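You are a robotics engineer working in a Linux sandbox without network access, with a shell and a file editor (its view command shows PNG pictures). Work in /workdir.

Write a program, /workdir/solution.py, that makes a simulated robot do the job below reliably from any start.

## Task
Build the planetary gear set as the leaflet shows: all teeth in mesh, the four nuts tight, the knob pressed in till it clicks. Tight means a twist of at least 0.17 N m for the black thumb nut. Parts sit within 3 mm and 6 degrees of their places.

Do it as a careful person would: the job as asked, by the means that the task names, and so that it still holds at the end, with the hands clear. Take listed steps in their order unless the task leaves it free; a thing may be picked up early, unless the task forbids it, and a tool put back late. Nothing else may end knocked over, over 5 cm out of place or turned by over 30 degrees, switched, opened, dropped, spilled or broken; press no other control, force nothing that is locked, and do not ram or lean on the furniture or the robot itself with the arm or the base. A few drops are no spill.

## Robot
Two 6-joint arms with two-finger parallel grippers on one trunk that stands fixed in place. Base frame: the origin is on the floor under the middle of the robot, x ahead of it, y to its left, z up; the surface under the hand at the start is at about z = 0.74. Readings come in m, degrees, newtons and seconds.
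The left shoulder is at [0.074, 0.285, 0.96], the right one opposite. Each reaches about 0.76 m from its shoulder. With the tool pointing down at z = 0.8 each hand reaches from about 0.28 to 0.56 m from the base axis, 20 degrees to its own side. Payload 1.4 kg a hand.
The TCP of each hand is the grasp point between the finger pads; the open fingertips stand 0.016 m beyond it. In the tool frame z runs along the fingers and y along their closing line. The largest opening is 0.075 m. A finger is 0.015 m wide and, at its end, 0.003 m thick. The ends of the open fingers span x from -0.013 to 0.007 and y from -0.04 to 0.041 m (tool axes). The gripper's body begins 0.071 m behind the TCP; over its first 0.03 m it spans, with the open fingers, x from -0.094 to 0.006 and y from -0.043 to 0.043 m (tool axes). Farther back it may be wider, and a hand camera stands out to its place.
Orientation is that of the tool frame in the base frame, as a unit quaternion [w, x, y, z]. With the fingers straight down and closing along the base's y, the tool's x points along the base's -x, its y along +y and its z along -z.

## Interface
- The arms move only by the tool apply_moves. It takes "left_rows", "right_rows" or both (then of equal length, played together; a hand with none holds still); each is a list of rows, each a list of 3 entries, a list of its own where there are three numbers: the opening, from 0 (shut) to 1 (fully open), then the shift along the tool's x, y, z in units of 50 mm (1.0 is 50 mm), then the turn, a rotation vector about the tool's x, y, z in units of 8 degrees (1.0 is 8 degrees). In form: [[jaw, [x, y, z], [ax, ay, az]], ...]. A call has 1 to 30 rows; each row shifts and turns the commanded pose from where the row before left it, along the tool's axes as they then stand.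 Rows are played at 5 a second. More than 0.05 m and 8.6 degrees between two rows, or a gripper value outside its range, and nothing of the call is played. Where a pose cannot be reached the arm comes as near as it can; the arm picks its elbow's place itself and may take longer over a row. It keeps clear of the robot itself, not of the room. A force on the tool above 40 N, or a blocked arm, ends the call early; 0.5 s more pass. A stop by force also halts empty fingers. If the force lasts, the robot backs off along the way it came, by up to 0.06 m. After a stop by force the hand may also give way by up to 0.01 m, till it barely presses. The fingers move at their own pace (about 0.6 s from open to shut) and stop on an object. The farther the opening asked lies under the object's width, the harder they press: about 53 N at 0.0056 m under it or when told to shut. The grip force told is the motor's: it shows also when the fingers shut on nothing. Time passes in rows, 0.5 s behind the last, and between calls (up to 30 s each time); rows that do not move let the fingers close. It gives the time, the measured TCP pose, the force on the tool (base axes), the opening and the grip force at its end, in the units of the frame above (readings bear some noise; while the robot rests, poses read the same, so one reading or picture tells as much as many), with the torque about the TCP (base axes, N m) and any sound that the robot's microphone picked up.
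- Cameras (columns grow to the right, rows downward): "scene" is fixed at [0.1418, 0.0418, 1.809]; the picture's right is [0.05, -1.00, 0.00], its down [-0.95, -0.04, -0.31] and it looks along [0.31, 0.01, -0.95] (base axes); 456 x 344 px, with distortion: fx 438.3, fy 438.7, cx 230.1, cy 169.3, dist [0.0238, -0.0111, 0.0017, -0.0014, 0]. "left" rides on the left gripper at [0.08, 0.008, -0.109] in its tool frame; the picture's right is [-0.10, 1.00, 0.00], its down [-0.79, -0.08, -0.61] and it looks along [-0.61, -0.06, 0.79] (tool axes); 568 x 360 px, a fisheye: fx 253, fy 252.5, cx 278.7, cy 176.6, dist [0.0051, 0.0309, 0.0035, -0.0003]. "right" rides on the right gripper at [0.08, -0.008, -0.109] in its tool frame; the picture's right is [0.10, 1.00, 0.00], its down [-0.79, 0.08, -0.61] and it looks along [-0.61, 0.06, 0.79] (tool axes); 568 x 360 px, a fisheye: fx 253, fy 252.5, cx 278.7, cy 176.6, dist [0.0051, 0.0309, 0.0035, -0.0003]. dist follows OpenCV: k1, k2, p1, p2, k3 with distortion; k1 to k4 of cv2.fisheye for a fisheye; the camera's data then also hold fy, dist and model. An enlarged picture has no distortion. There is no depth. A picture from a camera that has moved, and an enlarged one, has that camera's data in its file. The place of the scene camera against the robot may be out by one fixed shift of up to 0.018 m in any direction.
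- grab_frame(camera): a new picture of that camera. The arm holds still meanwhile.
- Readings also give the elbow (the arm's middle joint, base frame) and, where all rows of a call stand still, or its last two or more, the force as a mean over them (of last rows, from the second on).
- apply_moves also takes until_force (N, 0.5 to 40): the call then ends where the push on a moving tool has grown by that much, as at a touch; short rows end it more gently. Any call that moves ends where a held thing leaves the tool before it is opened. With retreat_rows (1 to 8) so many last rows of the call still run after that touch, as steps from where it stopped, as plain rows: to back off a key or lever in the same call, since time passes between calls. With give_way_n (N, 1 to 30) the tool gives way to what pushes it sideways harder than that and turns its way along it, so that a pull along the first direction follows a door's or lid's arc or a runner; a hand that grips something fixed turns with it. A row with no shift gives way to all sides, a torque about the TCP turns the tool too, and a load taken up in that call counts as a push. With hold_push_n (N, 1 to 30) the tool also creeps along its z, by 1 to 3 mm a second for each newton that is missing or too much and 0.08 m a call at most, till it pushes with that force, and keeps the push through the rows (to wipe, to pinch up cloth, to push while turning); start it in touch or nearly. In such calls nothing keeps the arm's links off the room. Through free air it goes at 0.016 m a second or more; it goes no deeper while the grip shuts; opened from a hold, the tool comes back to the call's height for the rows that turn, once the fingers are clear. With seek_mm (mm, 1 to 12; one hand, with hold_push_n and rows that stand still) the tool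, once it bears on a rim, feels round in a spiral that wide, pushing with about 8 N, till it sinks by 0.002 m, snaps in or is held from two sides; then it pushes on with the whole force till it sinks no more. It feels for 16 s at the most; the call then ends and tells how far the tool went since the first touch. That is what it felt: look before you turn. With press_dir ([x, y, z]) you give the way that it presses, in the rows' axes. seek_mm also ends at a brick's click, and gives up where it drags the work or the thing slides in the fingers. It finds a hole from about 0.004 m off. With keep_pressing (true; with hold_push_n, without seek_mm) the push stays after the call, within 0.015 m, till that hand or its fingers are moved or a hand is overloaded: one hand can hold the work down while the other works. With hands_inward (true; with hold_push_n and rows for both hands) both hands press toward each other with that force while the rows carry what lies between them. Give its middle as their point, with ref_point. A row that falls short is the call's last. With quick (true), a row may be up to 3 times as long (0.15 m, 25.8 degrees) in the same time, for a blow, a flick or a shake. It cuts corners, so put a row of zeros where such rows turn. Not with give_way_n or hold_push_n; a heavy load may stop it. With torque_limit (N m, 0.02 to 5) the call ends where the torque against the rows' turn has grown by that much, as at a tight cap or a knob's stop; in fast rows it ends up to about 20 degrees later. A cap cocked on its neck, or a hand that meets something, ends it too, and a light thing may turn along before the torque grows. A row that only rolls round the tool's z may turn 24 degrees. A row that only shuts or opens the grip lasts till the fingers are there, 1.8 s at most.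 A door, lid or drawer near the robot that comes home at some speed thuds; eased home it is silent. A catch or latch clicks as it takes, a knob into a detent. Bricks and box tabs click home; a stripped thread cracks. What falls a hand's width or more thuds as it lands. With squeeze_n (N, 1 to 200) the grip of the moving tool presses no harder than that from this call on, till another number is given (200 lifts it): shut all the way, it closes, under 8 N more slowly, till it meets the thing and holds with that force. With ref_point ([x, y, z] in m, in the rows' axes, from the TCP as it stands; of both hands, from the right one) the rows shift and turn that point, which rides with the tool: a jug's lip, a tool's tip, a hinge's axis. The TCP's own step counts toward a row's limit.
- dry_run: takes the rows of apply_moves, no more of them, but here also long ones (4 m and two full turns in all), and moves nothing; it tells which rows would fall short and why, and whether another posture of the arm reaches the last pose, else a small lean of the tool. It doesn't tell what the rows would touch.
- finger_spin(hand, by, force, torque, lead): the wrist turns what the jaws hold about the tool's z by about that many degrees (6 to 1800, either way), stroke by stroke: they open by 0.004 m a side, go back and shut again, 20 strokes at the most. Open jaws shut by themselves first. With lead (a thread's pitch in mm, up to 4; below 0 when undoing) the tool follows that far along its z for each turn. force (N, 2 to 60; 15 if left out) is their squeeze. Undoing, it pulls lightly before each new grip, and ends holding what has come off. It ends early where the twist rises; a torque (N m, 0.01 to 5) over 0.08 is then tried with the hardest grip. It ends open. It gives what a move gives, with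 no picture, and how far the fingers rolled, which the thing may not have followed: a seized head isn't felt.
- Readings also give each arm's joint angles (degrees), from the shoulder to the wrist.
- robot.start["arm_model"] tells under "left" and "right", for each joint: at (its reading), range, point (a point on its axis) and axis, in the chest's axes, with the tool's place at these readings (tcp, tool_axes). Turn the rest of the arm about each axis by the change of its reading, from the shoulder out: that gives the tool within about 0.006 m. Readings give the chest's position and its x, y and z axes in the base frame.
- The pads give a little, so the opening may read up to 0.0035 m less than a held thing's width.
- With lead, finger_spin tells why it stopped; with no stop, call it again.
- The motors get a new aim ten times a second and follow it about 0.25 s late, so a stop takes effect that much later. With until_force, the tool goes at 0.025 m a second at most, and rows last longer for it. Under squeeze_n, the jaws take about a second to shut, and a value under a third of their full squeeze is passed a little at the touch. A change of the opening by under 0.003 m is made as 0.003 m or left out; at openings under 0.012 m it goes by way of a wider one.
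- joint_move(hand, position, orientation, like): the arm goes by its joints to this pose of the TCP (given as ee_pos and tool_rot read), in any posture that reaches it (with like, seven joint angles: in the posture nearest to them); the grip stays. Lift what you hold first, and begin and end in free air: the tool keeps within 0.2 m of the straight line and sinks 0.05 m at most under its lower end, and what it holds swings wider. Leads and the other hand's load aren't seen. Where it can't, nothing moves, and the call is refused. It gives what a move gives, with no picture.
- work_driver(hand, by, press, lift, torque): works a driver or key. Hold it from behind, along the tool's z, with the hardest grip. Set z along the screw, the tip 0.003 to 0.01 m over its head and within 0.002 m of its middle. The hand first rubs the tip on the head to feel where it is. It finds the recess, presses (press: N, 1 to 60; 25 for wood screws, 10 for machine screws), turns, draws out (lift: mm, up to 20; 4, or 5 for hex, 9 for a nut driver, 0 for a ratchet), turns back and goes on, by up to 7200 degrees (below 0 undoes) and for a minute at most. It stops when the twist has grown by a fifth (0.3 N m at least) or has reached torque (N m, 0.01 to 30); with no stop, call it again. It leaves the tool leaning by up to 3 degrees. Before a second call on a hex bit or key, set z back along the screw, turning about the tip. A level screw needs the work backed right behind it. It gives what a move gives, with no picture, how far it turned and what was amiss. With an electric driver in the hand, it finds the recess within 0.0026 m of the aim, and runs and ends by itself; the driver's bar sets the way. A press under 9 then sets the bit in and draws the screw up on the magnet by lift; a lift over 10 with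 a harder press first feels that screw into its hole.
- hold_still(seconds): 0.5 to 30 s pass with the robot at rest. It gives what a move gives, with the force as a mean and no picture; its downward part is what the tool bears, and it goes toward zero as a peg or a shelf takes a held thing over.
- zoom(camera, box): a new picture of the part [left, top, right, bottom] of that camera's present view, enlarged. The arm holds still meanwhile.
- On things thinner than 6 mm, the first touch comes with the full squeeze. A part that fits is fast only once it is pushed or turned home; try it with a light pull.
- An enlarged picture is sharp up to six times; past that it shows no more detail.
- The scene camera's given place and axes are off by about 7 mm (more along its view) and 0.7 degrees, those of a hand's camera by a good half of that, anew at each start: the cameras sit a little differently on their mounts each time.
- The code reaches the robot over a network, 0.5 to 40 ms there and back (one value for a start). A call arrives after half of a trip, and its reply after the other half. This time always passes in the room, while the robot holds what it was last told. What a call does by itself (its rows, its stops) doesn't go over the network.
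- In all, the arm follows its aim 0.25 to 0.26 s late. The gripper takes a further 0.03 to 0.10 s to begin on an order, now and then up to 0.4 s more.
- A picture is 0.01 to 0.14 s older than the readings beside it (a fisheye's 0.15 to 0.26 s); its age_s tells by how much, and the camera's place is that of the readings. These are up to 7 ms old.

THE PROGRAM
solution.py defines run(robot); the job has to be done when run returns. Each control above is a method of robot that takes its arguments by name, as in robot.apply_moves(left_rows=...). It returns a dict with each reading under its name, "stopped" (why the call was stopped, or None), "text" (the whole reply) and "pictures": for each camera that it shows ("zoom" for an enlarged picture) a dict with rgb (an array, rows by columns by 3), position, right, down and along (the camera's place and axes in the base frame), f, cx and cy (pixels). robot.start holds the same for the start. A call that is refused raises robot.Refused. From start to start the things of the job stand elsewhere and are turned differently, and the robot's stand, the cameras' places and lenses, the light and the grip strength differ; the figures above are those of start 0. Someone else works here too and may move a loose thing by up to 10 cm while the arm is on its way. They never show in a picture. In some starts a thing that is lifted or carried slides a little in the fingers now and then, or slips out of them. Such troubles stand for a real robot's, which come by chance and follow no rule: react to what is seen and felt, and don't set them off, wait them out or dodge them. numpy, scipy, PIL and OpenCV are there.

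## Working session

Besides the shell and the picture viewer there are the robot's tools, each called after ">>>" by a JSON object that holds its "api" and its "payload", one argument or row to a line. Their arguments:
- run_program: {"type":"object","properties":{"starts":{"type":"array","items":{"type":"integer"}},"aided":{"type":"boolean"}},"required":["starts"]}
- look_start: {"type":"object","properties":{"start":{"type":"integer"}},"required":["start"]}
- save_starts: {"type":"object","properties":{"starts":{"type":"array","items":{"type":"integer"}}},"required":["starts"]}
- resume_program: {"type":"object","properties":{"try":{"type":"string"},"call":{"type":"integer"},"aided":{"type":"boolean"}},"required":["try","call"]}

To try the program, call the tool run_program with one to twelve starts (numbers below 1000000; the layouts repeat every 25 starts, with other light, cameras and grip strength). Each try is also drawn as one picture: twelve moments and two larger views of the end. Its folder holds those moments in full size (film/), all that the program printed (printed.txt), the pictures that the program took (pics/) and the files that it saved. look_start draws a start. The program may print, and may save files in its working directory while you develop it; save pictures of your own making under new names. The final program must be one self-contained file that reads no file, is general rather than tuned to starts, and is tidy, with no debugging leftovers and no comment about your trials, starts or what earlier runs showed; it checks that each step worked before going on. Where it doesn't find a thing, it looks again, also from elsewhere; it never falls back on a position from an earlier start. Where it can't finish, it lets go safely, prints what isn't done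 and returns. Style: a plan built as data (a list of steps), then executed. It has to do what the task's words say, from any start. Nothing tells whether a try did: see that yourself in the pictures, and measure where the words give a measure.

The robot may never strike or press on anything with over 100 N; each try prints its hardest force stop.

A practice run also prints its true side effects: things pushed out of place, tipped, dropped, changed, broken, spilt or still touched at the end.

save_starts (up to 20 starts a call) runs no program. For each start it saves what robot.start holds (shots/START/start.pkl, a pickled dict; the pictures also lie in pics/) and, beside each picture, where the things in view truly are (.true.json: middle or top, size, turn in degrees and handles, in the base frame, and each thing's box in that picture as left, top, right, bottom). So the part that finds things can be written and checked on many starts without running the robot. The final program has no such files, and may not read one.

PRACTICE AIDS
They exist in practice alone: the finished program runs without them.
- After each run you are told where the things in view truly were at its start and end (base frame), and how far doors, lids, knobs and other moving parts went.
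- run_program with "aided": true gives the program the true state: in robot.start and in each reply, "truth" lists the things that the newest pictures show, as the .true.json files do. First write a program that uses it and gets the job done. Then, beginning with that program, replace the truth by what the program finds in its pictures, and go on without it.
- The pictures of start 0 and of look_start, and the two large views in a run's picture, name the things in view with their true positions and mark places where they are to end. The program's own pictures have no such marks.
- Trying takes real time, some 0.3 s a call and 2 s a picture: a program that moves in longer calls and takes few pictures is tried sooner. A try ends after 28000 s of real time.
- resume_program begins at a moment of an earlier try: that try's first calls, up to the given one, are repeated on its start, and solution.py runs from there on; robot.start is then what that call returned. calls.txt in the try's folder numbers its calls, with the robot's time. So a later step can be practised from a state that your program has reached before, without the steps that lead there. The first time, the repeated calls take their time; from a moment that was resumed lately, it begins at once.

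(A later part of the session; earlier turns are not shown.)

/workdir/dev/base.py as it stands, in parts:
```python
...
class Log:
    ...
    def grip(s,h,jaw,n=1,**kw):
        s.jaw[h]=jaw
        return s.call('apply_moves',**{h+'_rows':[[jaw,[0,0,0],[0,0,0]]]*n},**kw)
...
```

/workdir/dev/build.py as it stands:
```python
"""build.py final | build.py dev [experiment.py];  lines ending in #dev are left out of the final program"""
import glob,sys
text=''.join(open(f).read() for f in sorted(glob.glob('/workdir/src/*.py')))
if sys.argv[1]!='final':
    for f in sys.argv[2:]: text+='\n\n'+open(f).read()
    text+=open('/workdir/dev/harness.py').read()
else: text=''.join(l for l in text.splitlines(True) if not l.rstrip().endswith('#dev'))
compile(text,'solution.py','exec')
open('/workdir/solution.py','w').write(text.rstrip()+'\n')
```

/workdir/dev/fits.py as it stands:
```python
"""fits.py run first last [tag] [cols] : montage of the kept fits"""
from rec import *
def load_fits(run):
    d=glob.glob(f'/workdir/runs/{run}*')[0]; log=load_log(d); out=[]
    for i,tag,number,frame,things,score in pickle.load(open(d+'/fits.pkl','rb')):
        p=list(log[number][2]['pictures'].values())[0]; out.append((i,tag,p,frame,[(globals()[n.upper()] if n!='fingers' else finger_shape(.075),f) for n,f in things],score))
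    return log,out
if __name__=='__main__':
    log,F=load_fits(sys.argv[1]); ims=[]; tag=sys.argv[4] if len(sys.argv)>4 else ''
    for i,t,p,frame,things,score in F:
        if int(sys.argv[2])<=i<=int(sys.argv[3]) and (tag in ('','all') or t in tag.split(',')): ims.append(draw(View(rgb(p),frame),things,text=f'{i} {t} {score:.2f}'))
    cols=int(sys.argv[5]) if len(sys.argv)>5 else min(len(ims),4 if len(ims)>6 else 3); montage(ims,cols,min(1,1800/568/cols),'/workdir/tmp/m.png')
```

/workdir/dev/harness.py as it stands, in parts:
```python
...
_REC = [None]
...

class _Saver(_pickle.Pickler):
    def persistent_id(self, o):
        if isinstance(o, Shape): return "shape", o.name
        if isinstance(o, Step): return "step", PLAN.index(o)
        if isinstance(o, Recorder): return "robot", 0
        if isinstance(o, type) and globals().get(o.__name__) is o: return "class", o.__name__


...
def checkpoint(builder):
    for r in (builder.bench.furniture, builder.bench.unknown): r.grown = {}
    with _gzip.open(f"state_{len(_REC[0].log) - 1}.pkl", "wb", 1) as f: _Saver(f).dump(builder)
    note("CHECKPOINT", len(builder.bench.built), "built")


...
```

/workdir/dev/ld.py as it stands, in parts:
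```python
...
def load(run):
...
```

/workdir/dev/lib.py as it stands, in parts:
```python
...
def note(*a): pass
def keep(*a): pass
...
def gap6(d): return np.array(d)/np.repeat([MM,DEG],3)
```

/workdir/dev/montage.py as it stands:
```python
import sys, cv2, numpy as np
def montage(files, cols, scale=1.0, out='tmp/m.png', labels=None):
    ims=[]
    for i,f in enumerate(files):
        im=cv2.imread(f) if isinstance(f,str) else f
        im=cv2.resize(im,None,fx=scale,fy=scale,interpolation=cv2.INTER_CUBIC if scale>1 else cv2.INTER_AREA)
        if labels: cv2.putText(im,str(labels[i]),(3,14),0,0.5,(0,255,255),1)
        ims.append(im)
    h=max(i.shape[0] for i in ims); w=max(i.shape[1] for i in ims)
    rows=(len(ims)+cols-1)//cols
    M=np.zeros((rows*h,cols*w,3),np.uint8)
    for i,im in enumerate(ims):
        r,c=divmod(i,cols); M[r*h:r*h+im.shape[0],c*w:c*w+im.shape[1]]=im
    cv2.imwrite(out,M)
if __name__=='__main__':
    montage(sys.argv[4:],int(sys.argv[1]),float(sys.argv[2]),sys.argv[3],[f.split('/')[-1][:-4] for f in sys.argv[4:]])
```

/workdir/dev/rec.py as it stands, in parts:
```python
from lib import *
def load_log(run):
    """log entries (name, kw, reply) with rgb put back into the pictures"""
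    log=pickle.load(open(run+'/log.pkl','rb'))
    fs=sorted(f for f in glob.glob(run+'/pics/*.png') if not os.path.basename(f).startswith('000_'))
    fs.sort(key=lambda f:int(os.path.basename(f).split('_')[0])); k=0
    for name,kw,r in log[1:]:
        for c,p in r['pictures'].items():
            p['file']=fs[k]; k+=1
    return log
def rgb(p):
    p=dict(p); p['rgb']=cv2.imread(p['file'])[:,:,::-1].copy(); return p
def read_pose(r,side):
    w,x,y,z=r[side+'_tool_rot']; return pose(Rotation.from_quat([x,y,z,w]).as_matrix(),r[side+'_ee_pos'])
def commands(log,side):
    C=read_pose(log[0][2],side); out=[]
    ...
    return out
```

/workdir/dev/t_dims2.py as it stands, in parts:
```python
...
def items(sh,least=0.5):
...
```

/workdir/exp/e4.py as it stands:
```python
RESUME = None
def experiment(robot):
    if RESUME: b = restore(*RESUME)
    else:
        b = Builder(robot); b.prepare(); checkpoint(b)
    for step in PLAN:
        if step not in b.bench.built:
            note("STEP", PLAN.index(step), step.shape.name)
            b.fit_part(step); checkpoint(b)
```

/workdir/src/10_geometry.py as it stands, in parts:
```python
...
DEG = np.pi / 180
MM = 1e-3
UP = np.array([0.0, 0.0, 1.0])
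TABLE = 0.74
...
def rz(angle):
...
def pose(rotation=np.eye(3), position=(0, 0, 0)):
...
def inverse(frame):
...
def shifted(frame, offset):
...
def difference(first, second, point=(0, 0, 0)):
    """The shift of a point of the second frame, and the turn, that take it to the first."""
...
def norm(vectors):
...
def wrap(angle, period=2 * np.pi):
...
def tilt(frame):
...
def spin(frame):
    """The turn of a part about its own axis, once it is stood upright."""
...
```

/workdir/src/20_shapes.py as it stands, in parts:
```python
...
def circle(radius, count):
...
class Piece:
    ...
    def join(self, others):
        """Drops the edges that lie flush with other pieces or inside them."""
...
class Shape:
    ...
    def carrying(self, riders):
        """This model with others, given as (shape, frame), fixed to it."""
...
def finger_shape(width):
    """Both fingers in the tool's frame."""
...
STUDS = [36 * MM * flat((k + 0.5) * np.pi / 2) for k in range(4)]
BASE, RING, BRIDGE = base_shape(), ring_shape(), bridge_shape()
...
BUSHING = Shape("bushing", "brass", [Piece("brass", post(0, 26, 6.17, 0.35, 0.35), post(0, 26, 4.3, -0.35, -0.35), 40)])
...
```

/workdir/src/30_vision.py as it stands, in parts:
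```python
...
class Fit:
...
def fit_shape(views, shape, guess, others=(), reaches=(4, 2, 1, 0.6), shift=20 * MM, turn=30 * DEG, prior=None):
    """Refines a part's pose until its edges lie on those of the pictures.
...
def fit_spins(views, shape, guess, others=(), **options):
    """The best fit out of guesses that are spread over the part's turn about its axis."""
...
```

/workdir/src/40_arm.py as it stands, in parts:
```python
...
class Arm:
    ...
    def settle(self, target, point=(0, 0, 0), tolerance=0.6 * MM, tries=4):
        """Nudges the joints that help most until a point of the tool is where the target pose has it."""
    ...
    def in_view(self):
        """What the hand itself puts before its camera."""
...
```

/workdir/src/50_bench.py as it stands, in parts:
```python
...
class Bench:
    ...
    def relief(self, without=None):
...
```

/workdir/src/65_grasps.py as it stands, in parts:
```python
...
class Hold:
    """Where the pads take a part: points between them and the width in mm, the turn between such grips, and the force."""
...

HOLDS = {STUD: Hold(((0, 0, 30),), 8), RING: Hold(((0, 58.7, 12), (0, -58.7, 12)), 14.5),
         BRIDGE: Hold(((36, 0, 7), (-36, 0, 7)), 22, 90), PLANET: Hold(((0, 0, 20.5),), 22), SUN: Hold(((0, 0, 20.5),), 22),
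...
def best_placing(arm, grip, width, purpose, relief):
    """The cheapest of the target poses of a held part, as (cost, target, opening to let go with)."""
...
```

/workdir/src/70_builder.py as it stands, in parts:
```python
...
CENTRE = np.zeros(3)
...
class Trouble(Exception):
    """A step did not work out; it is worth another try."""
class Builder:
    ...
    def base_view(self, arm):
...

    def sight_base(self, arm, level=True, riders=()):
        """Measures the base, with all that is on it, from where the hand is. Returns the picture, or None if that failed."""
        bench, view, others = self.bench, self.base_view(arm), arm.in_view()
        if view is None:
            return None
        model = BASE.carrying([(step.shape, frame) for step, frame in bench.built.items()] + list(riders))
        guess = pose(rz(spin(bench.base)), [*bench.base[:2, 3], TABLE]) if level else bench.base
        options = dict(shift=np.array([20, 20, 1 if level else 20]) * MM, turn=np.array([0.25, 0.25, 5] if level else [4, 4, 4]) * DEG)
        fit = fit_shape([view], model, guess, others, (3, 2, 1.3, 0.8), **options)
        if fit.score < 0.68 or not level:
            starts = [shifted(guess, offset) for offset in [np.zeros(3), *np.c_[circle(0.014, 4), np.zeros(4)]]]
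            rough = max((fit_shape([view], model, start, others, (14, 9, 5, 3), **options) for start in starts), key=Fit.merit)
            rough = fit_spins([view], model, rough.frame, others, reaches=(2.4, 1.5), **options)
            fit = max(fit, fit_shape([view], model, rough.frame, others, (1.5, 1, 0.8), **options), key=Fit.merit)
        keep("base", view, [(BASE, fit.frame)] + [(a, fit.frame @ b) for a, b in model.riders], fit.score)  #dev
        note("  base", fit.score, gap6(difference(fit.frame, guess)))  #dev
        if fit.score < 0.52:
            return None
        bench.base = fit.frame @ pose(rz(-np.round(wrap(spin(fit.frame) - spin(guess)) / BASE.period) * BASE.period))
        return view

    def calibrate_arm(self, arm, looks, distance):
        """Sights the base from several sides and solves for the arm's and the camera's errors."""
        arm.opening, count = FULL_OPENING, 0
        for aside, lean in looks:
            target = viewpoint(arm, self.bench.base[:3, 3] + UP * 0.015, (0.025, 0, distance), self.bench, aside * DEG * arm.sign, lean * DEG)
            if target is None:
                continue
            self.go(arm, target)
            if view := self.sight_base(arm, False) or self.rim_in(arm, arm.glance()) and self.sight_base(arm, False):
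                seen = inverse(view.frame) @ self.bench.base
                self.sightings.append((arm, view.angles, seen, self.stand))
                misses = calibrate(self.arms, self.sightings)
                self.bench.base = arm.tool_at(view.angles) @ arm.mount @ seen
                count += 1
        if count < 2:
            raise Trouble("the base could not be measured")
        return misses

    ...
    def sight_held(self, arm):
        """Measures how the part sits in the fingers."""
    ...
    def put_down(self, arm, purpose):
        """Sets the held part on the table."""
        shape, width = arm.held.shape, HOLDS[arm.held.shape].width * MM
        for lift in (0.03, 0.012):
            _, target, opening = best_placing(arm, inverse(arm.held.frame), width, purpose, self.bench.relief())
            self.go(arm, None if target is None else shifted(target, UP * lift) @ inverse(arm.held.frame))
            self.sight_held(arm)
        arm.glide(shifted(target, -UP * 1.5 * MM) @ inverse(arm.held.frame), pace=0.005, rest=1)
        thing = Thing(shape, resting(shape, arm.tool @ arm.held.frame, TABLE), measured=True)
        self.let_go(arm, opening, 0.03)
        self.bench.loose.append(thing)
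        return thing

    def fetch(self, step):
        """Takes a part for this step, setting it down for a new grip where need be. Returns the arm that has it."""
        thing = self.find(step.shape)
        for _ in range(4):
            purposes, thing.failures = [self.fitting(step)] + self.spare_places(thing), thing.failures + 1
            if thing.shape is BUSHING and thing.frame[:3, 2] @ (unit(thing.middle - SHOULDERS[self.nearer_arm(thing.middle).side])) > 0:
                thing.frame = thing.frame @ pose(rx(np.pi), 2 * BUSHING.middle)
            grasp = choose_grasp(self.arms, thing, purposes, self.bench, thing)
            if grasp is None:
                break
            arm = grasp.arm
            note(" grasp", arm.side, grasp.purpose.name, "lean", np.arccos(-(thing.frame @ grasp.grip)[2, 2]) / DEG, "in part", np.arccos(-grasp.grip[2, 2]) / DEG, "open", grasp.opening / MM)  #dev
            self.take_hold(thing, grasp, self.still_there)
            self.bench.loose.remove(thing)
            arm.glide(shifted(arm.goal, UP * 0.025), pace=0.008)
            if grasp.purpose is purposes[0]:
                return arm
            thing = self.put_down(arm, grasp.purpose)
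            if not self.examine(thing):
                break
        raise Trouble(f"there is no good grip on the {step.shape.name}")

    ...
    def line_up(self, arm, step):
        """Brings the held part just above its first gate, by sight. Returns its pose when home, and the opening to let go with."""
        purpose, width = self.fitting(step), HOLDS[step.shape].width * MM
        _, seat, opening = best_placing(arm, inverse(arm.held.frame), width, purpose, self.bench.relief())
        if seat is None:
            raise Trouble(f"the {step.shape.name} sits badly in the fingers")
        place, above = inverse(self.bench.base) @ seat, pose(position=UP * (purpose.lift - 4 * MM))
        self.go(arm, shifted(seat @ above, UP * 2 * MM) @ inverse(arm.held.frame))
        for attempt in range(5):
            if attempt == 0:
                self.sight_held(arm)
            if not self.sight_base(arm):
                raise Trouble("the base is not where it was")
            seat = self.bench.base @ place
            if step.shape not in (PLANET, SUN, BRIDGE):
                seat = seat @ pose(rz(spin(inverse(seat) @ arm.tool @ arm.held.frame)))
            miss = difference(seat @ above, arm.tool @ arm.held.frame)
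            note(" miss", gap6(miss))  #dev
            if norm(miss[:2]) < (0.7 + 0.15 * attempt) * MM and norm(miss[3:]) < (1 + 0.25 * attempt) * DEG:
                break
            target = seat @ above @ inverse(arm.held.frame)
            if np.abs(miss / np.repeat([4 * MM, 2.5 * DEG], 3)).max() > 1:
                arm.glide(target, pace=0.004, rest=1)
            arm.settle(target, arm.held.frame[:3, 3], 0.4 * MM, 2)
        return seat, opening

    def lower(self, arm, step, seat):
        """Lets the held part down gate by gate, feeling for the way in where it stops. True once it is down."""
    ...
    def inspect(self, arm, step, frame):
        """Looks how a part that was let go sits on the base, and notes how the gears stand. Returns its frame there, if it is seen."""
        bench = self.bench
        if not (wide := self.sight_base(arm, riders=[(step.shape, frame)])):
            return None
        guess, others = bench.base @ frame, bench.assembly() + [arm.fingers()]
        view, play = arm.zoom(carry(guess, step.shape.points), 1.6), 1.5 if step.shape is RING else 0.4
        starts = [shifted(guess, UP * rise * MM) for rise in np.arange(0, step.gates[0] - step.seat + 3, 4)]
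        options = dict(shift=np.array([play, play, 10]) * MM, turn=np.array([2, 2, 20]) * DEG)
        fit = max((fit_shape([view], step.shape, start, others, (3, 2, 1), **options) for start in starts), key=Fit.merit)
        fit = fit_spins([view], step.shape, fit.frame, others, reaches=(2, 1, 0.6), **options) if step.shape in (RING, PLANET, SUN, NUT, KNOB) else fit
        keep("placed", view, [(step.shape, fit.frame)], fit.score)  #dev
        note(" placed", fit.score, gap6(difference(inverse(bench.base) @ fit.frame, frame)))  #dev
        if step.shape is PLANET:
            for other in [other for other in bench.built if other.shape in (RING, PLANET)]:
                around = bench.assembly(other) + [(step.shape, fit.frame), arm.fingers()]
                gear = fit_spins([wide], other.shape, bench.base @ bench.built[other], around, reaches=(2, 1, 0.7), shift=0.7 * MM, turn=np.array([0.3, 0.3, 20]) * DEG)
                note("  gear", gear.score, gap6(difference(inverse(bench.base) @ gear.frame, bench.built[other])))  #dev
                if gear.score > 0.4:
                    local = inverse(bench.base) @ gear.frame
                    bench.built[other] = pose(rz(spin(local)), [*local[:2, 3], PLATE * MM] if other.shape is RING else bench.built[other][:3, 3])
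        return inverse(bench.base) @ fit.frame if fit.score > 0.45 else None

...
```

View /workdir/tmp/m.png

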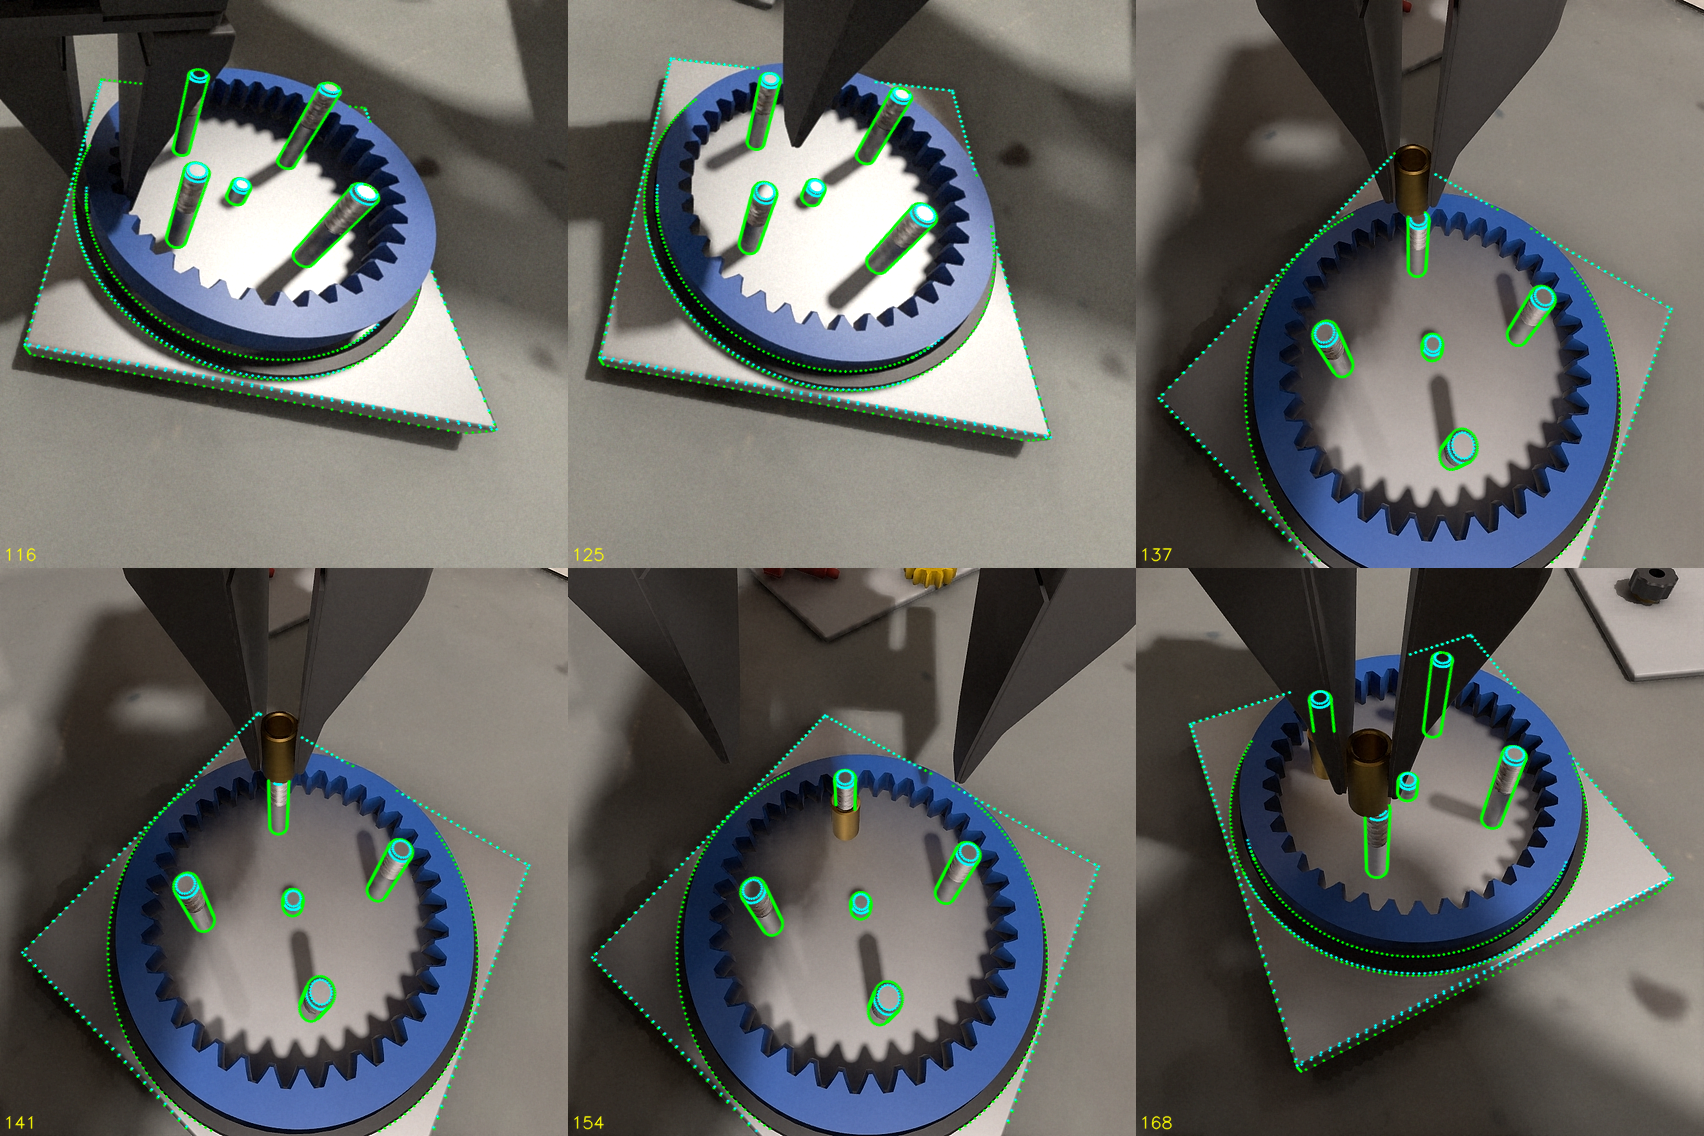

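```bash
cd /workdir; python - <<'E'
import re
p='src/70_builder.py'; s=open(p).read()
a=s.index('    def sight_base('); b=s.index('    def calibrate_arm(')
s=s[:a]+'''    def sight_base(self, arm, level=True, extra=()):
        """Measures the base from where the hand is; extra lists more parts on it. Returns the picture, or None if that failed."""
        bench, view = self.bench, self.base_view(arm)
        if view is None:
            return None
        guess = pose(rz(spin(bench.base)), [*bench.base[:2, 3], TABLE]) if level else bench.base
        model = BASE.carrying([(step.shape, frame) for step, frame in bench.built.items() if step.shape in (BUSHING, BRIDGE)])
        others = [(step.shape, guess @ frame) for step, frame in bench.built.items() if step.shape not in (BUSHING, BRIDGE)]
        others += [(shape, guess @ frame) for shape, frame in extra] + arm.in_view()
        options = dict(shift=np.array([20, 20, 1 if level else 20]) * MM, turn=np.array([0.25, 0.25, 5] if level else [4, 4, 4]) * DEG)
        fit = fit_shape([view], model, guess, others, (3, 2, 1.3, 0.8), **options)
        if fit.score < 0.6 or not level:
            starts = [shifted(guess, offset) for offset in [np.zeros(3), *np.c_[circle(0.014, 4), np.zeros(4)]]]
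            rough = max((fit_shape([view], model, start, others, (14, 9, 5, 3), **options) for start in starts), key=Fit.merit)
            rough = fit_spins([view], model, rough.frame, others, reaches=(2.4, 1.5), **options)
            fit = max(fit, fit_shape([view], model, rough.frame, others, (1.5, 1, 0.8), **options), key=Fit.merit)
        keep("base", view, [(BASE, fit.frame)] + [(a, fit.frame @ b) for a, b in model.riders] + others, fit.score)  #dev
        note("  base", fit.score, gap6(difference(fit.frame, guess)))  #dev
        if fit.score < 0.45:
            return None
        bench.base = fit.frame @ pose(rz(-np.round(wrap(spin(fit.frame) - spin(guess)) / BASE.period) * BASE.period))
        return view

'''+s[b:]
s=s.replace("self.sight_base(arm, riders=[(step.shape, frame)])","self.sight_base(arm, extra=[(step.shape, frame)])")
s=s.replace('np.arccos(-(thing.frame @ grasp.grip)[2, 2]) / DEG, "in part", np.arccos(-grasp.grip[2, 2]) / DEG','180 - tilt(thing.frame @ grasp.grip) / DEG, "in part", 180 - tilt(grasp.grip) / DEG')
s=s.replace("_, seat, opening = best_placing(arm, inverse(arm.held.frame), width, purpose, self.bench.relief())\n        if seat is None:","_, seat, opening = best_placing(arm, shifted(inverse(arm.held.frame), UP * 2 * MM), width, purpose, self.bench.relief())\n        if seat is None:")
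s=s.replace('''                break
            target = seat @ above @ inverse(arm.held.frame)
''','''                return seat, opening
            target = seat @ above @ inverse(arm.held.frame)
''').replace('''            arm.settle(target, arm.held.frame[:3, 3], 0.4 * MM, 2)
        return seat, opening
''','''            arm.settle(target, arm.held.frame[:3, 3], 0.4 * MM, 2)
        raise Trouble(f"the {step.shape.name} could not be lined up")
''').replace("for attempt in range(5):\n            if attempt == 0:\n                self.sight_held(arm)\n","self.sight_held(arm)\n        for attempt in range(7):\n")
s=s.replace('''            note(" miss", gap6(miss))  #dev
''','''            note(" miss", gap6(miss), true_miss(arm, step))  #dev
''')
open(p,'w').write(s)
p='src/65_grasps.py'; s=open(p).read()
s=s.replace("RING: Hold(((0, 58.7, 12), (0, -58.7, 12)), 14.5)","RING: Hold(((0, 58.7, 13), (0, -58.7, 13)), 14.5)")
open(p,'w').write(s)
p='dev/fits.py'; s=open(p).read()
s=s.replace("[(globals()[n.upper()] if n!='fingers' else finger_shape(.075),f) for n,f in things]","[(globals()[n.upper()] if n!='fingers' else finger_shape(log[number][2].get('left_grip_width' if log[number][1]['camera']=='left' else 'right_grip_width',.075)),f) for n,f in things]")
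open(p,'w').write(s)
E
sed -n '/def line_up/,/def lower/p' src/70_builder.py; python - <<'E'
import json,glob
print(json.dumps(json.load(open(glob.glob('/workdir/shots/0/pics/*left*.true.json')[0] if glob.glob('/workdir/shots/0/pics/*left*.true.json') else glob.glob('/workdir/shots/0/*left*.true.json')[0])))[:1500])
import pickle
log=pickle.load(open('/workdir/runs/014_start1/log.pkl','rb'))
for n,kw,r in log[60:]:
    if n=='zoom': print(r.get('truth')); print([k for k in r]); break
E
```

```text
    def line_up(self, arm, step):
        """Brings the held part just above its first gate, by sight. Returns its pose when home, and the opening to let go with."""
        purpose, width = self.fitting(step), HOLDS[step.shape].width * MM
        _, seat, opening = best_placing(arm, shifted(inverse(arm.held.frame), UP * 2 * MM), width, purpose, self.bench.relief())
        if seat is None:
            raise Trouble(f"the {step.shape.name} sits badly in the fingers")
        place, above = inverse(self.bench.base) @ seat, pose(position=UP * (purpose.lift - 4 * MM))
        self.go(arm, shifted(seat @ above, UP * 2 * MM) @ inverse(arm.held.frame))
        self.sight_held(arm)
        for attempt in range(7):
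            if not self.sight_base(arm):
                raise Trouble("the base is not where it was")
            seat = self.bench.base @ place
            if step.shape not in (PLANET, SUN, BRIDGE):
                seat = seat @ pose(rz(spin(inverse(seat) @ arm.tool @ arm.held.frame)))
            miss = difference(seat @ above, arm.tool @ arm.held.frame)
            note(" miss", gap6(miss), true_miss(arm, step))  #dev
            if norm(miss[:2]) < (0.7 + 0.15 * attempt) * MM and norm(miss[3:]) < (1 + 0.25 * attempt) * DEG:
                return seat, opening
            target = seat @ above @ inverse(arm.held.frame)
            if np.abs(miss / np.repeat([4 * MM, 2.5 * DEG], 3)).max() > 1:
                arm.glide(target, pace=0.004, rest=1)
            arm.settle(target, arm.held.frame[:3, 3], 0.4 * MM, 2)
        raise Trouble(f"the {step.shape.name} could not be lined up")

    def lower(self, arm, step, seat):
{"time_s": 0.0, "things": [{"name": "gear base", "centre": [0.513, -0.01, 0.769], "size": [0.15, 0.15, 0.059], "yaw": -9.0, "tilt": 0, "foot_top_z": [0.74, 0.799], "box": [223, 169, 314, 239]}, {"name": "ring gear", "centre": [0.421, 0.398, 0.754], "size": [0.132, 0.132, 0.016], "yaw": -142.0, "tilt": 0, "foot_top_z": [0.746, 0.762], "box": [445, 86, 512, 162]}, {"name": "sun gear", "centre": [0.508, 0.169, 0.758], "size": [0.041, 0.041, 0.024], "yaw": 133.0, "tilt": 0, "foot_top_z": [0.746, 0.77]}, {"name": "cross bridge", "centre": [0.527, 0.249, 0.751], "size": [0.073, 0.073, 0.01], "yaw": 91.0, "tilt": 0, "foot_top_z": [0.746, 0.756], "box": [389, 167, 426, 198]}, {"name": "brass bushing", "centre": [0.497, -0.128, 0.759], "size": [0.012, 0.012, 0.026], "yaw": 106.0, "tilt": 0, "foot_top_z": [0.746, 0.772]}, {"name": "planet gear", "centre": [0.555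, -0.162, 0.758], "size": [0.041, 0.041, 0.024], "yaw": -90.0, "tilt": 0, "foot_top_z": [0.746, 0.77]}, {"name": "brass bushing", "centre": [0.598, -0.144, 0.753], "size": [0.012, 0.012, 0.026], "yaw": 33.0, "tilt": 0, "foot_top_z": [0.74, 0.766]}, {"name": "planet gear", "centre": [0.582, -0.223, 0.758], "size": [0.041, 0.041, 0.024], "yaw": -21.0, "tilt": 0, "foot_top_z": [0.746, 0.77]}, {"name": "brass bushing", "centre": [0.524, -0.392, 0.759], "size": [0.012, 0.012, 0.026], "yaw": -174.0, "tilt": 0, "foot_top_z": [0.746, 0.772], "box": [104, 232, 115, 245]}, {"name": "planet gear", "centre": [0.586, -0.298, 0.758], "size": 
[{'name': 'gear base', 'centre': [0.308, 0.041, 0.769], 'size': [0.15, 0.15, 0.059], 'yaw': 54.0, 'tilt': 0, 'foot_top_z': [0.74, 0.799]}, {'name': 'ring gear', 'centre': [0.503, 0.563, 0.754], 'size': [0.132, 0.132, 0.016], 'yaw': 79.0, 'tilt': 0, 'foot_top_z': [0.746, 0.762]}, {'name': 'sun gear', 'centre': [0.456, 0.337, 0.758], 'size': [0.041, 0.041, 0.024], 'yaw': 1.0, 'tilt': 0, 'foot_top_z': [0.746, 0.77]}, {'name': 'cross bridge', 'centre': [0.507, 0.42, 0.751], 'size': [0.073, 0.073, 0.01], 'yaw': -9.0, 'tilt': 0, 'foot_top_z': [0.746, 0.756]}, {'name': 'brass bushing', 'centre': [0.475, -0.085, 0.759], 'size': [0.012, 0.012, 0.026], 'yaw': -56.0, 'tilt': 0, 'foot_top_z': [0.746, 0.772]}, {'name': 'planet gear', 'centre': [0.596, -0.013, 0.757], 'size': [0.041, 0.041, 0.024], 'yaw': -91.0, 'tilt': 15, 'foot_top_z': [0.74, 0.774]}, {'name': 'brass bushing', 'centre': [0.505, 0.019, 0.759], 'size': [0.012, 0.012, 0.026], 'yaw': 21.0, 'tilt': 0, 'foot_top_z': [0.746, 0.772]}, {'name': 'planet gear', 'centre': [0.527, -0.085, 0.758], 'size': [0.041, 0.041, 0.024], 'yaw': 100.0, 'tilt': 0, 'foot_top_z': [0.746, 0.77]}, {'name': 'brass bushing',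 'centre': [0.523, -0.037, 0.759], 'size': [0.012, 0.012, 0.026], 'yaw': -113.0, 'tilt': 0, 'foot_top_z': [0.746, 0.772]}, {'name': 'planet gear', 'centre': [0.533, -0.226, 0.758], 'size': [0.041, 0.041, 0.024], 'yaw': 22.0, 'tilt': 0, 'foot_top_z': [0.746, 0.77]}, {'name': 'brass bushing', 'centre': [0.547, -0.278, 0.753], 'size': [0.012, 0.012, 0.026], 'yaw': 10.0, 'tilt': 0, 'foot_top_z': [0.74, 0.766]}, {'name': 'planet gear', 'centre': [0.441, -0.21, 0.758], 'size': [0.041, 0.041, 0.024], 'yaw': -137.0, 'tilt': 0, 'foot_top_z': [0.746, 0.77]}, {'name': 'black thumb nut', 'centre': [0.597, -0.23, 0.75], 'size': [0.024, 0.024, 0.015], 'yaw': 156.0, 'tilt': 40, 'foot_top_z': [0.735, 0.766]}, {'name': 'black thumb nut', 'centre': [0.449, -0.05, 0.753], 'size': [0.024, 0.024, 0.015], 'yaw': 93.0, 'tilt': 0, 'foot_top_z': [0.746, 0.761]}, {'name': 'black thumb nut', 'centre': [0.418, -0.279, 0.75], 'size': [0.024, 0.024, 0.015], 'yaw': -159.0, 'tilt': 28, 'foot_top_z': [0.736, 0.764]}, {'name': 'black thumb nut', 'centre': [0.459, -0.144, 0.753], 'size': [0.024, 0.024, 0.015], 'yaw': 96.0, 'tilt': 0, 'foot_top_z': [0.746, 0.761]}]
['stopped', 'text', '1.89 times; it has an f, cx and cy of its own', 'truth', 'pictures']
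```

```bash
cd /workdir; python - <<'E'
p='dev/harness.py'; s=open(p).read()
s=s.replace('''class _Saver(''','''def true_parts():
    """(name, offset from the nearest spot, foot height, tilt, yaw on base) of the parts that are over the base"""
    truth = next((r["truth"] for _, _, r in reversed(_REC[0].log) if r.get("truth")), None)
    base = [t for t in truth or [] if t["name"] == "gear base"]
    if not base: return []
    centre, yaw, out = np.array(base[0]["centre"]), base[0]["yaw"] * DEG, []
    for t in truth:
        d = (np.array(t["centre"]) - centre) * [1, 1, 0]
        if t is not base[0] and norm(d) < 0.09:
            miss = min((rz(yaw) @ spot - d for spot in [CENTRE, *STUDS]), key=norm)
            out.append((t["name"].split()[-2 if "gear" in t["name"] else -1], miss[:2] / MM, round((t["foot_top_z"][0] - TABLE) / MM), t["tilt"], round(t["yaw"] - yaw / DEG)))
    return out


def true_miss(arm, step):
    some = [t for t in true_parts() if t[0] == step.shape.name]
    if not some: return ""
    t = max(some, key=lambda t: t[2])
    return f"TRUE [{t[1][0]:.1f} {t[1][1]:.1f}] foot {t[2]} tilt {t[3]}"


def true_state():
    return " ".join(f"{n[:2]}({m[0]:.0f},{m[1]:.0f},z{z}" + (f",t{t}" if t else "") + ")" for n, m, z, t, y in true_parts())


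class _Saver(''')
s=s.replace('''note("CHECKPOINT", len(builder.bench.built), "built")''','''note("CHECKPOINT", len(builder.bench.built), "built", true_state())''')
open(p,'w').write(s)
p='dev/lib.py'; s=open(p).read()
s+="def true_miss(*a): return ''\n"
open(p,'w').write(s)
E
python dev/build.py dev exp/e4.py
```

```text
(no output)
```

>>> {"api": "run_program", "payload": {
  "starts": [0,2],
  "aided": true
}}

```text
start 0: the program ran to its end; ended at 508 s after 341 calls; force stops 0; side effects: none; picture: runs/017_start0/film.png
truly, at the start (base frame, m): gear base middle [0.513, -0.01, 0.769], turned -9.0 degrees; ring gear middle [0.421, 0.398, 0.754], turned -142.0 degrees; sun gear middle [0.508, 0.169, 0.758], turned 133.0 degrees; cross bridge middle [0.527, 0.249, 0.751], turned 91.0 degrees; brass bushing middle [0.497, -0.128, 0.759], turned 106.0 degrees; planet gear middle [0.555, -0.162, 0.758], turned -90.0 degrees; brass bushing middle [0.598, -0.144, 0.753], turned 33.0 degrees; planet gear middle [0.582, -0.223, 0.758], turned -21.0 degrees; brass bushing middle [0.524, -0.392, 0.759], turned -174.0 degrees; planet gear middle [0.586, -0.298, 0.758], turned -154.0 degrees; brass bushing middle [0.479, -0.219, 0.759], turned 120.0 degrees; planet gear middle [0.569, -0.369, 0.758], turned 11.0 degrees; black thumb nut middle [0.459, -0.157, 0.753], turned 65.0 degrees; black thumb nut middle [0.444, -0.276, 0.753], turned 93.0 degrees; black thumb nut middle [0.497, -0.271, 0.753], turned -51.0 degrees; black thumb nut middle [0.481, -0.429, 0.75], turned 123.0 degrees
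truly, at the end (base frame, m): gear base middle [0.32, -0.004, 0.769], turned -57.0 degrees; ring gear middle [0.32, -0.004, 0.762], turned 157.0 degrees; sun gear middle [0.508, 0.169, 0.758], turned 133.0 degrees; cross bridge middle [0.527, 0.249, 0.751], turned 91.0 degrees; brass bushing middle [0.285, 0.003, 0.767], turned 79.0 degrees; planet gear middle [0.328, 0.031, 0.766], turned -56.0 degrees; brass bushing middle [0.356, -0.011, 0.767], turned 79.0 degrees; planet gear middle [0.314, -0.039, 0.766], turned 56.0 degrees; brass bushing middle [0.314, -0.039, 0.767], turned -74.0 degrees; planet gear middle [0.578, -0.281, 0.758], turned -86.0 degrees; brass bushing middle [0.328, 0.032, 0.767], turned -162.0 degrees; planet gear middle [0.286, 0.003, 0.766], turned 151.0 degrees; black thumb nut middle [0.453, -0.165, 0.753], turned 67.0 degrees; black thumb nut middle [0.441, -0.285, 0.753], turned 95.0 degrees; black thumb nut middle [0.494, -0.279, 0.753], turned -49.0 degrees; black thumb nut middle [0.483, -0.438, 0.75], turned 117.0 degrees
Traceback (most recent call last):
  File "solution.py", line 1848, in run
    _main(rec)
    ~~~~~^^^^^
  File "solution.py", line 1748, in experiment
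    b.fit_part(step); checkpoint(b)
    ~~~~~~~~~~^^^^^^
  File "solution.py", line 1720, in fit_part
    seat, opening = self.line_up(arm, step)
                    ~~~~~~~~~~~~^^^^^^^^^^^
  File "solution.py", line 1652, in line_up
    self.sight_held(arm)
    ~~~~~~~~~~~~~~~^^^^^
  File "solution.py", line 1565, in sight_held
    raise Trouble(f"the {shape.name} has left the fingers")
<run_path>.Trouble: the planet has left the fingers

calls 342 wall 609 cpu 80

start 2: the program ran to its end; ended at 452 s after 288 calls; force stops 0; side effects: gears planet1 is still touched; gears planet1 does not stay where it was left; picture: runs/017_start2/film.png
truly, at the start (base frame, m): gear base middle [0.484, 0.109, 0.769], turned -88.0 degrees; ring gear middle [0.481, 0.494, 0.754], turned -33.0 degrees; sun gear middle [0.439, 0.279, 0.758], turned 105.0 degrees; cross bridge middle [0.575, 0.303, 0.751], turned -154.0 degrees; brass bushing middle [0.431, -0.111, 0.759], turned 156.0 degrees; planet gear middle [0.532, -0.021, 0.758], turned -1.0 degrees; brass bushing middle [0.492, -0.305, 0.759], turned -74.0 degrees; planet gear middle [0.512, -0.1, 0.758], turned -78.0 degrees; brass bushing middle [0.428, -0.158, 0.759], turned -79.0 degrees; planet gear middle [0.555, -0.206, 0.758], turned -68.0 degrees; brass bushing middle [0.491, -0.278, 0.759], turned -90.0 degrees; planet gear middle [0.545, -0.311, 0.758], turned 118.0 degrees; black thumb nut middle [0.565, -0.07, 0.753], turned -143.0 degrees; black thumb nut middle [0.434, -0.041, 0.753], turned -70.0 degrees; black thumb nut middle [0.442, -0.231, 0.753], turned -145.0 degrees; black thumb nut middle [0.451, -0.284, 0.753], turned 86.0 degrees
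truly, at the end (base frame, m): gear base middle [0.317, 0.009, 0.769], turned -99.0 degrees; ring gear middle [0.317, 0.009, 0.762], turned -77.0 degrees; sun gear middle [0.439, 0.28, 0.758], turned 105.0 degrees; cross bridge middle [0.575, 0.303, 0.751], turned -154.0 degrees; brass bushing middle [0.346, 0.03, 0.767], turned -155.0 degrees; planet gear middle [0.532, -0.021, 0.758], turned -1.0 degrees; brass bushing middle [0.338, -0.02, 0.767], turned 24.0 degrees; planet gear middle [0.346, 0.03, 0.788], turned -47.0 degrees; brass bushing middle [0.296, 0.038, 0.767], turned -135.0 degrees; planet gear middle [0.555, -0.206, 0.758], turned -68.0 degrees; brass bushing middle [0.288, -0.013, 0.767], turned -81.0 degrees; black thumb nut middle [0.565, -0.07, 0.753], turned -143.0 degrees; black thumb nut middle [0.434, -0.041, 0.753], turned -70.0 degrees; drive knob middle [0.439, 0.375, 0.758], turned 166.0 degrees; planet gear board middle [0.495, -0.17, 0.747], turned -90.0 degrees; ring gear board middle [0.508, 0.366, 0.748], turned -88.0 degrees
Traceback (most recent call last):
  File "solution.py", line 1848, in run
    _main(rec)
    ~~~~~^^^^^
  File "solution.py", line 1748, in experiment
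    b.fit_part(step); checkpoint(b)
    ~~~~~~~~~~^^^^^^
  File "solution.py", line 1722, in fit_part
    raise Trouble(f"the {step.shape.name} does not go in")
<run_path>.Trouble: the planet does not go in

calls 289 wall 572 cpu 73
```

```bash
cd /workdir; grep -v "seen\|down\|grasp" runs/017_start0/notes.txt | cut -c1-150 | tail -n +22 | head -130
```

```text
97 STEP 0 ring
105   grip [1.8 0.8 -0.8 0.7 -0.8 -0.0] width 14.00
108   held 0.67 [-2.0 -1.4 0.2 -0.7 0.0 0.4]
109   base 0.69 [0.2 2.7 0.4 0.1 -0.1 0.1]
109  miss [-0.1 6.4 -0.5 -0.3 0.1 -0.0] TRUE [-1.0 7.0] foot 20 tilt 1
113   base 0.72 [-1.3 -1.0 0.9 0.3 0.0 -0.0]
113  miss [-2.2 -1.5 1.6 0.2 -0.5 -0.0] TRUE [-3.0 0.0] foot 19 tilt 0
116   base 0.77 [-0.1 -0.3 1.3 0.2 0.0 -0.2]
116  miss [1.3 -0.5 1.5 -0.7 -0.4 -0.0] TRUE [0.0 1.0] foot 18 tilt 1
119   base 0.79 [0.3 0.8 1.6 0.3 0.0 0.1]
119  miss [0.5 0.0 0.4 -0.7 -0.2 -0.0] TRUE [0.0 1.0] foot 20 tilt 1
120  lower 0.00 at 2.53 [1.8 -1.8 -0.2 -0.0 0.1] [-0.2, 0.3, 3.3]
121   nudge (0, 0, 0) at 2.47 [1.9 -1.8 -0.3 -0.0 0.1]
123   nudge (1.5, 0, 5) at -1.62 [-0.1 1.6 -0.1 0.2 0.2]
129   base 0.77 [0.0 0.2 0.1 0.4 0.1 0.1]
130  placed 0.67 [0.8 0.8 1.7 -0.1 0.4 -0.4]
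130 CHECKPOINT 1 built ri(-1,0,z14)
130 STEP 1 bushing
140   grip [-1.8 -0.3 1.9 -0.2 0.6 0.0] width 11.20
143   held 0.76 [0.6 -0.1 -1.4 -0.9 -0.9 -0.1]
144   base 0.65 [0.9 -1.8 1.0 0.0 -0.1 0.1]
144  miss [2.8 -2.7 -1.8 -1.8 -1.1 -0.0] TRUE [2.5 -2.8] foot 64 tilt 1
147   base 0.69 [-0.4 0.4 1.6 0.1 -0.1 0.1]
147  miss [0.6 0.7 1.8 -0.5 -0.3 -0.0] TRUE [0.5 0.2] foot 60 tilt 1
150   base 0.70 [0.1 -0.0 1.7 0.1 -0.1 -0.0]
150  miss [0.7 0.6 1.4 -0.5 -0.3 -0.0] TRUE [0.5 0.2] foot 61 tilt 1
151  lower 38.00 at 35.98 [-1.0 -0.4 0.1 0.1 0.2] [1.3, -1.3, 1.1]
152  lower 0.00 at 0.20 [-0.6 0.1 -0.0 0.2 0.1] [0.5, -0.6, 2.1]
157   base 0.69 [-0.4 0.1 1.8 0.0 -0.0 0.0]
158  placed 0.89 [-0.2 -0.0 -0.1 -0.2 0.4 -3.1]
158 CHECKPOINT 2 built ri(-1,0,z14) bu(-1,0,z14)
158 STEP 2 bushing
167   grip [1.2 0.3 1.1 -0.1 -0.2 0.1] width 11.20
170   held 0.94 [-2.1 0.1 0.0 -0.2 0.8 0.0]
171   base 0.77 [0.6 -1.3 -0.4 0.1 0.4 -0.0]
171  miss [0.3 -2.6 -2.0 -0.0 -0.7 -0.0] TRUE [-0.2 -2.5] foot 65 tilt 0
174   base 0.81 [0.6 0.2 -0.1 0.2 0.4 -0.2]
174  miss [1.3 0.8 2.6 1.0 -0.7 -0.0] TRUE [0.8 0.5] foot 61 tilt 1
177   base 0.82 [-0.8 0.2 0.3 0.2 0.5 0.1]
177  miss [0.1 0.6 0.5 0.8 -0.4 -0.0] TRUE [-0.2 0.5] foot 63 tilt 1
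178  lower 38.00 at 43.45 [-0.9 -1.5 -0.7 0.2 0.3] [1.4, -0.6, 7.3]
179   nudge (0, 0, 0) at 43.71 [-0.9 -1.4 -0.7 0.3 0.3]
181   nudge (1.5, 0, 5) at 43.09 [-3.1 -1.4 -0.3 0.5 0.0]
183   nudge (-1.5, 0, -5) at 31.57 [-0.0 -1.3 -0.3 0.6 0.1]
185  lower 0.00 at -1.21 [-0.5 -0.9 -0.0 0.3 -0.0] [0.8, -0.4, 2.9]
190   base 0.82 [-0.3 0.3 0.1 0.3 0.4 0.2]
191  placed 0.58 [-0.2 0.0 -0.9 0.4 -0.2 -0.7]
191 CHECKPOINT 3 built ri(-1,0,z14) bu(-0,0,z14) bu(-1,0,z14)
191 STEP 3 bushing
199   grip [-0.5 -0.5 0.9 -0.3 -0.3 -0.3] width 11.20
202   held 0.89 [0.4 -0.1 -2.3 -0.3 -2.4 0.1]
203   base 0.74 [0.6 0.2 -0.3 -0.3 0.0 -0.4]
203  miss [-0.1 -2.1 -5.8 -3.2 -0.4 0.0] TRUE [-0.5 -4.2] foot 67 tilt 1
207   base 0.75 [-0.8 0.6 -0.1 -0.3 0.0 0.4]
207  miss [-0.6 0.7 0.7 0.4 -0.0 0.0] TRUE [-1.5 -2.2] foot 60 tilt 3
210   base 0.75 [0.2 0.1 0.1 -0.3 -0.0 -0.2]
210  miss [0.1 0.1 0.9 0.4 -0.1 0.0] TRUE [-0.5 -3.2] foot 60 tilt 3
211  lower 38.00 at 34.24 [-0.7 -1.9 -0.7 -0.0 -0.2] [-0.2, -0.1, -0.2]
212  lower 0.00 at 1.21 [-1.1 -3.0 -1.1 0.2 -0.2] [0.5, 0.3, 6.1]
217   base 0.74 [-0.0 -0.3 0.3 -0.3 -0.0 0.0]
218  placed 0.91 [-0.1 0.4 -1.5 1.3 -0.4 1.5]
218 CHECKPOINT 4 built ri(-1,0,z14) bu(-0,0,z14) bu(-0,-0,z14) bu(-1,0,z14)
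218 STEP 4 bushing
224   grip [0.5 -0.0 1.5 0.3 -0.1 0.1] width 11.20
227   held 0.96 [-0.6 -0.0 -0.1 0.2 -0.1 -0.3]
228   base 0.69 [-0.3 0.8 -0.0 -0.2 0.0 -0.1]
228  miss [1.0 -1.4 -1.5 0.4 0.0 -0.0] TRUE [1.2 -3.5] foot 64 tilt 1
231   base 0.66 [0.1 0.5 0.9 -0.1 0.1 -0.0]
231  miss [1.0 0.9 3.0 0.6 -0.3 -0.0] TRUE [1.2 -1.5] foot 60 tilt 1
234   base 0.68 [0.3 -0.5 0.4 -0.2 -0.0 -0.2]
234  miss [0.3 -0.0 0.6 0.3 -0.1 0.0] TRUE [0.2 -1.5] foot 62 tilt 1
235  lower 38.00 at 34.35 [-0.4 -1.1 -0.3 0.2 -0.1] [0.1, -0.3, -0.1]
236  lower 0.00 at -0.06 [-0.1 -0.9 -0.0 0.1 -0.2] [-1.0, 0.4, 3.0]
241   base 0.66 [-0.4 0.0 0.5 -0.2 0.1 0.5]
242  placed 0.75 [0.2 -0.5 -0.3 -0.1 0.6 6.0]
242 CHECKPOINT 5 built ri(-1,0,z14) bu(-0,0,z14) bu(-1,-0,z14) bu(-0,-0,z14) bu(-1,0,z14)
242 STEP 5 planet
251   grip [-1.9 -0.3 -2.2 0.2 0.3 0.0] width 20.20
254   held 0.91 [-0.0 -0.2 -0.3 0.4 0.3 0.2]
255   base 0.63 [1.1 -1.0 0.5 0.1 0.1 -0.3]
255  miss [1.7 -1.9 -2.5 0.9 0.0 -0.3] TRUE [1.5 -2.8] foot 64 tilt 1
258   base 0.68 [0.2 0.6 1.0 0.2 0.0 -0.1]
258  miss [0.2 0.2 0.5 -0.2 -0.2 -0.2] TRUE [-0.5 0.2] foot 62 tilt 0
259  lower 38.00 at 35.68 [-0.3 -0.7 0.1 0.2 0.1] [-0.1, -0.5, 0.7]
260  lower 19.00 at 16.97 [-0.1 -0.3 -0.0 0.3 0.1] [0.7, -0.1, 0.0]
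261  lower 9.00 at 7.22 [-0.6 -0.9 0.0 0.2 0.0] [0.4, 0.3, 0.5]
262  lower 0.00 at 0.28 [-0.1 -0.3 0.1 0.2 0.0] [-0.8, -0.7, 3.6]
267   base 0.66 [-0.7 -0.1 1.1 0.1 0.0 0.1]
268  placed 0.69 [0.7 0.0 0.7 0.0 0.0 -0.1]
268   gear 0.63 [-0.7 -0.8 1.4 -0.0 -0.2 9.6]
268 CHECKPOINT 6 built ri(-1,-1,z14) bu(-0,0,z14) pl(-2,-1,z14) bu(-1,-0,z14) bu(-0,-0,z14) bu(-1,-1,z14)
268 STEP 6 planet
277   grip [1.5 -0.3 -0.6 -0.7 -0.0 0.1] width 20.20
280   held 0.83 [-0.6 -0.1 -0.3 0.2 -0.5 -0.9]
281   base 0.74 [0.7 -1.5 -0.0 0.0 0.3 -0.1]
281  miss [3.3 -2.5 0.5 -0.3 0.5 -1.0] TRUE [2.8 -2.5] foot 61 tilt 1
284   base 0.75 [-1.4 0.5 -0.2 0.0 0.4 0.2]
284  miss [-1.1 0.7 1.2 -0.1 0.6 0.3] TRUE [-1.2 0.5] foot 60 tilt 1
287   base 0.79 [0.5 0.5 -0.1 -0.0 0.3 0.0]
287  miss [0.4 0.4 1.8 -0.6 0.0 -0.0] TRUE [-0.2 -0.5] foot 60 tilt 1
288  lower 38.00 at 34.57 [-1.0 -2.0 -0.3 0.1 0.0] [-0.2, 0.2, -0.1]
289  lower 19.00 at 16.61 [-0.7 -1.0 -0.1 -0.0 0.1] [0.1, 0.6, 0.8]
290  lower 9.00 at 8.71 [-0.2 -0.2 -0.1 -0.1 -0.0] [0.1, 1.1, 3.4]
291  lower 0.00 at 7.98 [-0.2 -0.1 -0.1 -0.1 -0.0] [1.0, 0.3, 7.5]
292   nudge (0, 0, 0) at 8.73 [-0.0 0.1 -0.0 -0.1 -0.0]
294   nudge (1.5, 0, 5) at 8.23 [-0.1 -0.4 0.3 -0.3 4.8]
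296   nudge (-1.5, 0, -5) at 0.86 [0.8 -1.0 -0.3 0.3 -5.4]
302   base 0.75 [-0.1 -0.4 0.5 -0.1 0.3 -0.0]
303  placed 0.76 [-0.8 -0.8 0.8 -0.0 0.0 0.4]
303   gear 0.66 [-2.1 0.2 1.7 -0.0 -0.2 9.5]
303   gear 0.79 [0.0 -0.6 0.1 -0.0 -0.0 0.7]
303 CHECKPOINT 7 built ri(0,0,z14) bu(-0,0,z14) pl(-1,0,z14) bu(-1,-0,z14) bu(-0,-0,z14) bu(-1,-1,z14) pl(-1,0,z14)
303 STEP 7 planet
310   grip [-0.9 -0.3 -0.3 -0.5 0.5 -0.0] width 20.20
313   held 0.84 [0.5 -0.1 0.6 0.6 0.2 1.9]
314   base 0.73 [0.6 0.2 -0.3 -0.2 0.0 -0.1]
314  miss [3.4 1.4 -1.2 0.2 -0.3 2.0] TRUE [2.5 -0.2] foot 63 tilt 0
317   base 0.74 [0.3 0.0 0.2 -0.2 -0.0 0.1]
317  miss [0.2 -0.5 1.9 -0.0 0.5 -0.1] TRUE [-0.5 -2.2] foot 60 tilt 0
318  lower 38.00 at 35.38 [-0.9 -1.8 -0.4 -0.0 -0.1] [-0.7, -0.3, 0.1]
319  lower 19.00 at 17.72 [-1.1 -1.7 -0.3 0.1 -0.1] [-0.1, 0.5, 0.0]
320  lower 9.00 at 6.82 [-0.9 -1.6 -0.3 0.2 -0.1] [-0.2, 0.6, 0.6]
321  lower 0.00 at 0.50 [-0.7 -1.5 -0.2 0.1 -0.1] [-0.8, 0.0, 3.3]
326   base 0.72 [-0.9 0.5 0.4 -0.2 0.1 0.1]
327  placed 0.79 [-0.2 -1.5 0.3 -0.0 -0.1 -0.2]
327   gear 0.71 [0.3 -1.4 0.9 0.2 -0.2 -0.3]
327   gear 0.76 [0.2 -1.0 -0.2 0.0 -0.0 -0.1]
327   gear 0.59 [-0.2 -0.8 -0.4 0.0 -0.0 -0.4]
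327 CHECKPOINT 8 built ri(0,0,z14) bu(-0,0,z14) pl(-1,0,z14) bu(-1,-0,z14) pl(-1,-0,z14) bu(-1,-0,z14) bu(-1,-1,z14) pl(-1,0,z14)
327 STEP 8 planet
```

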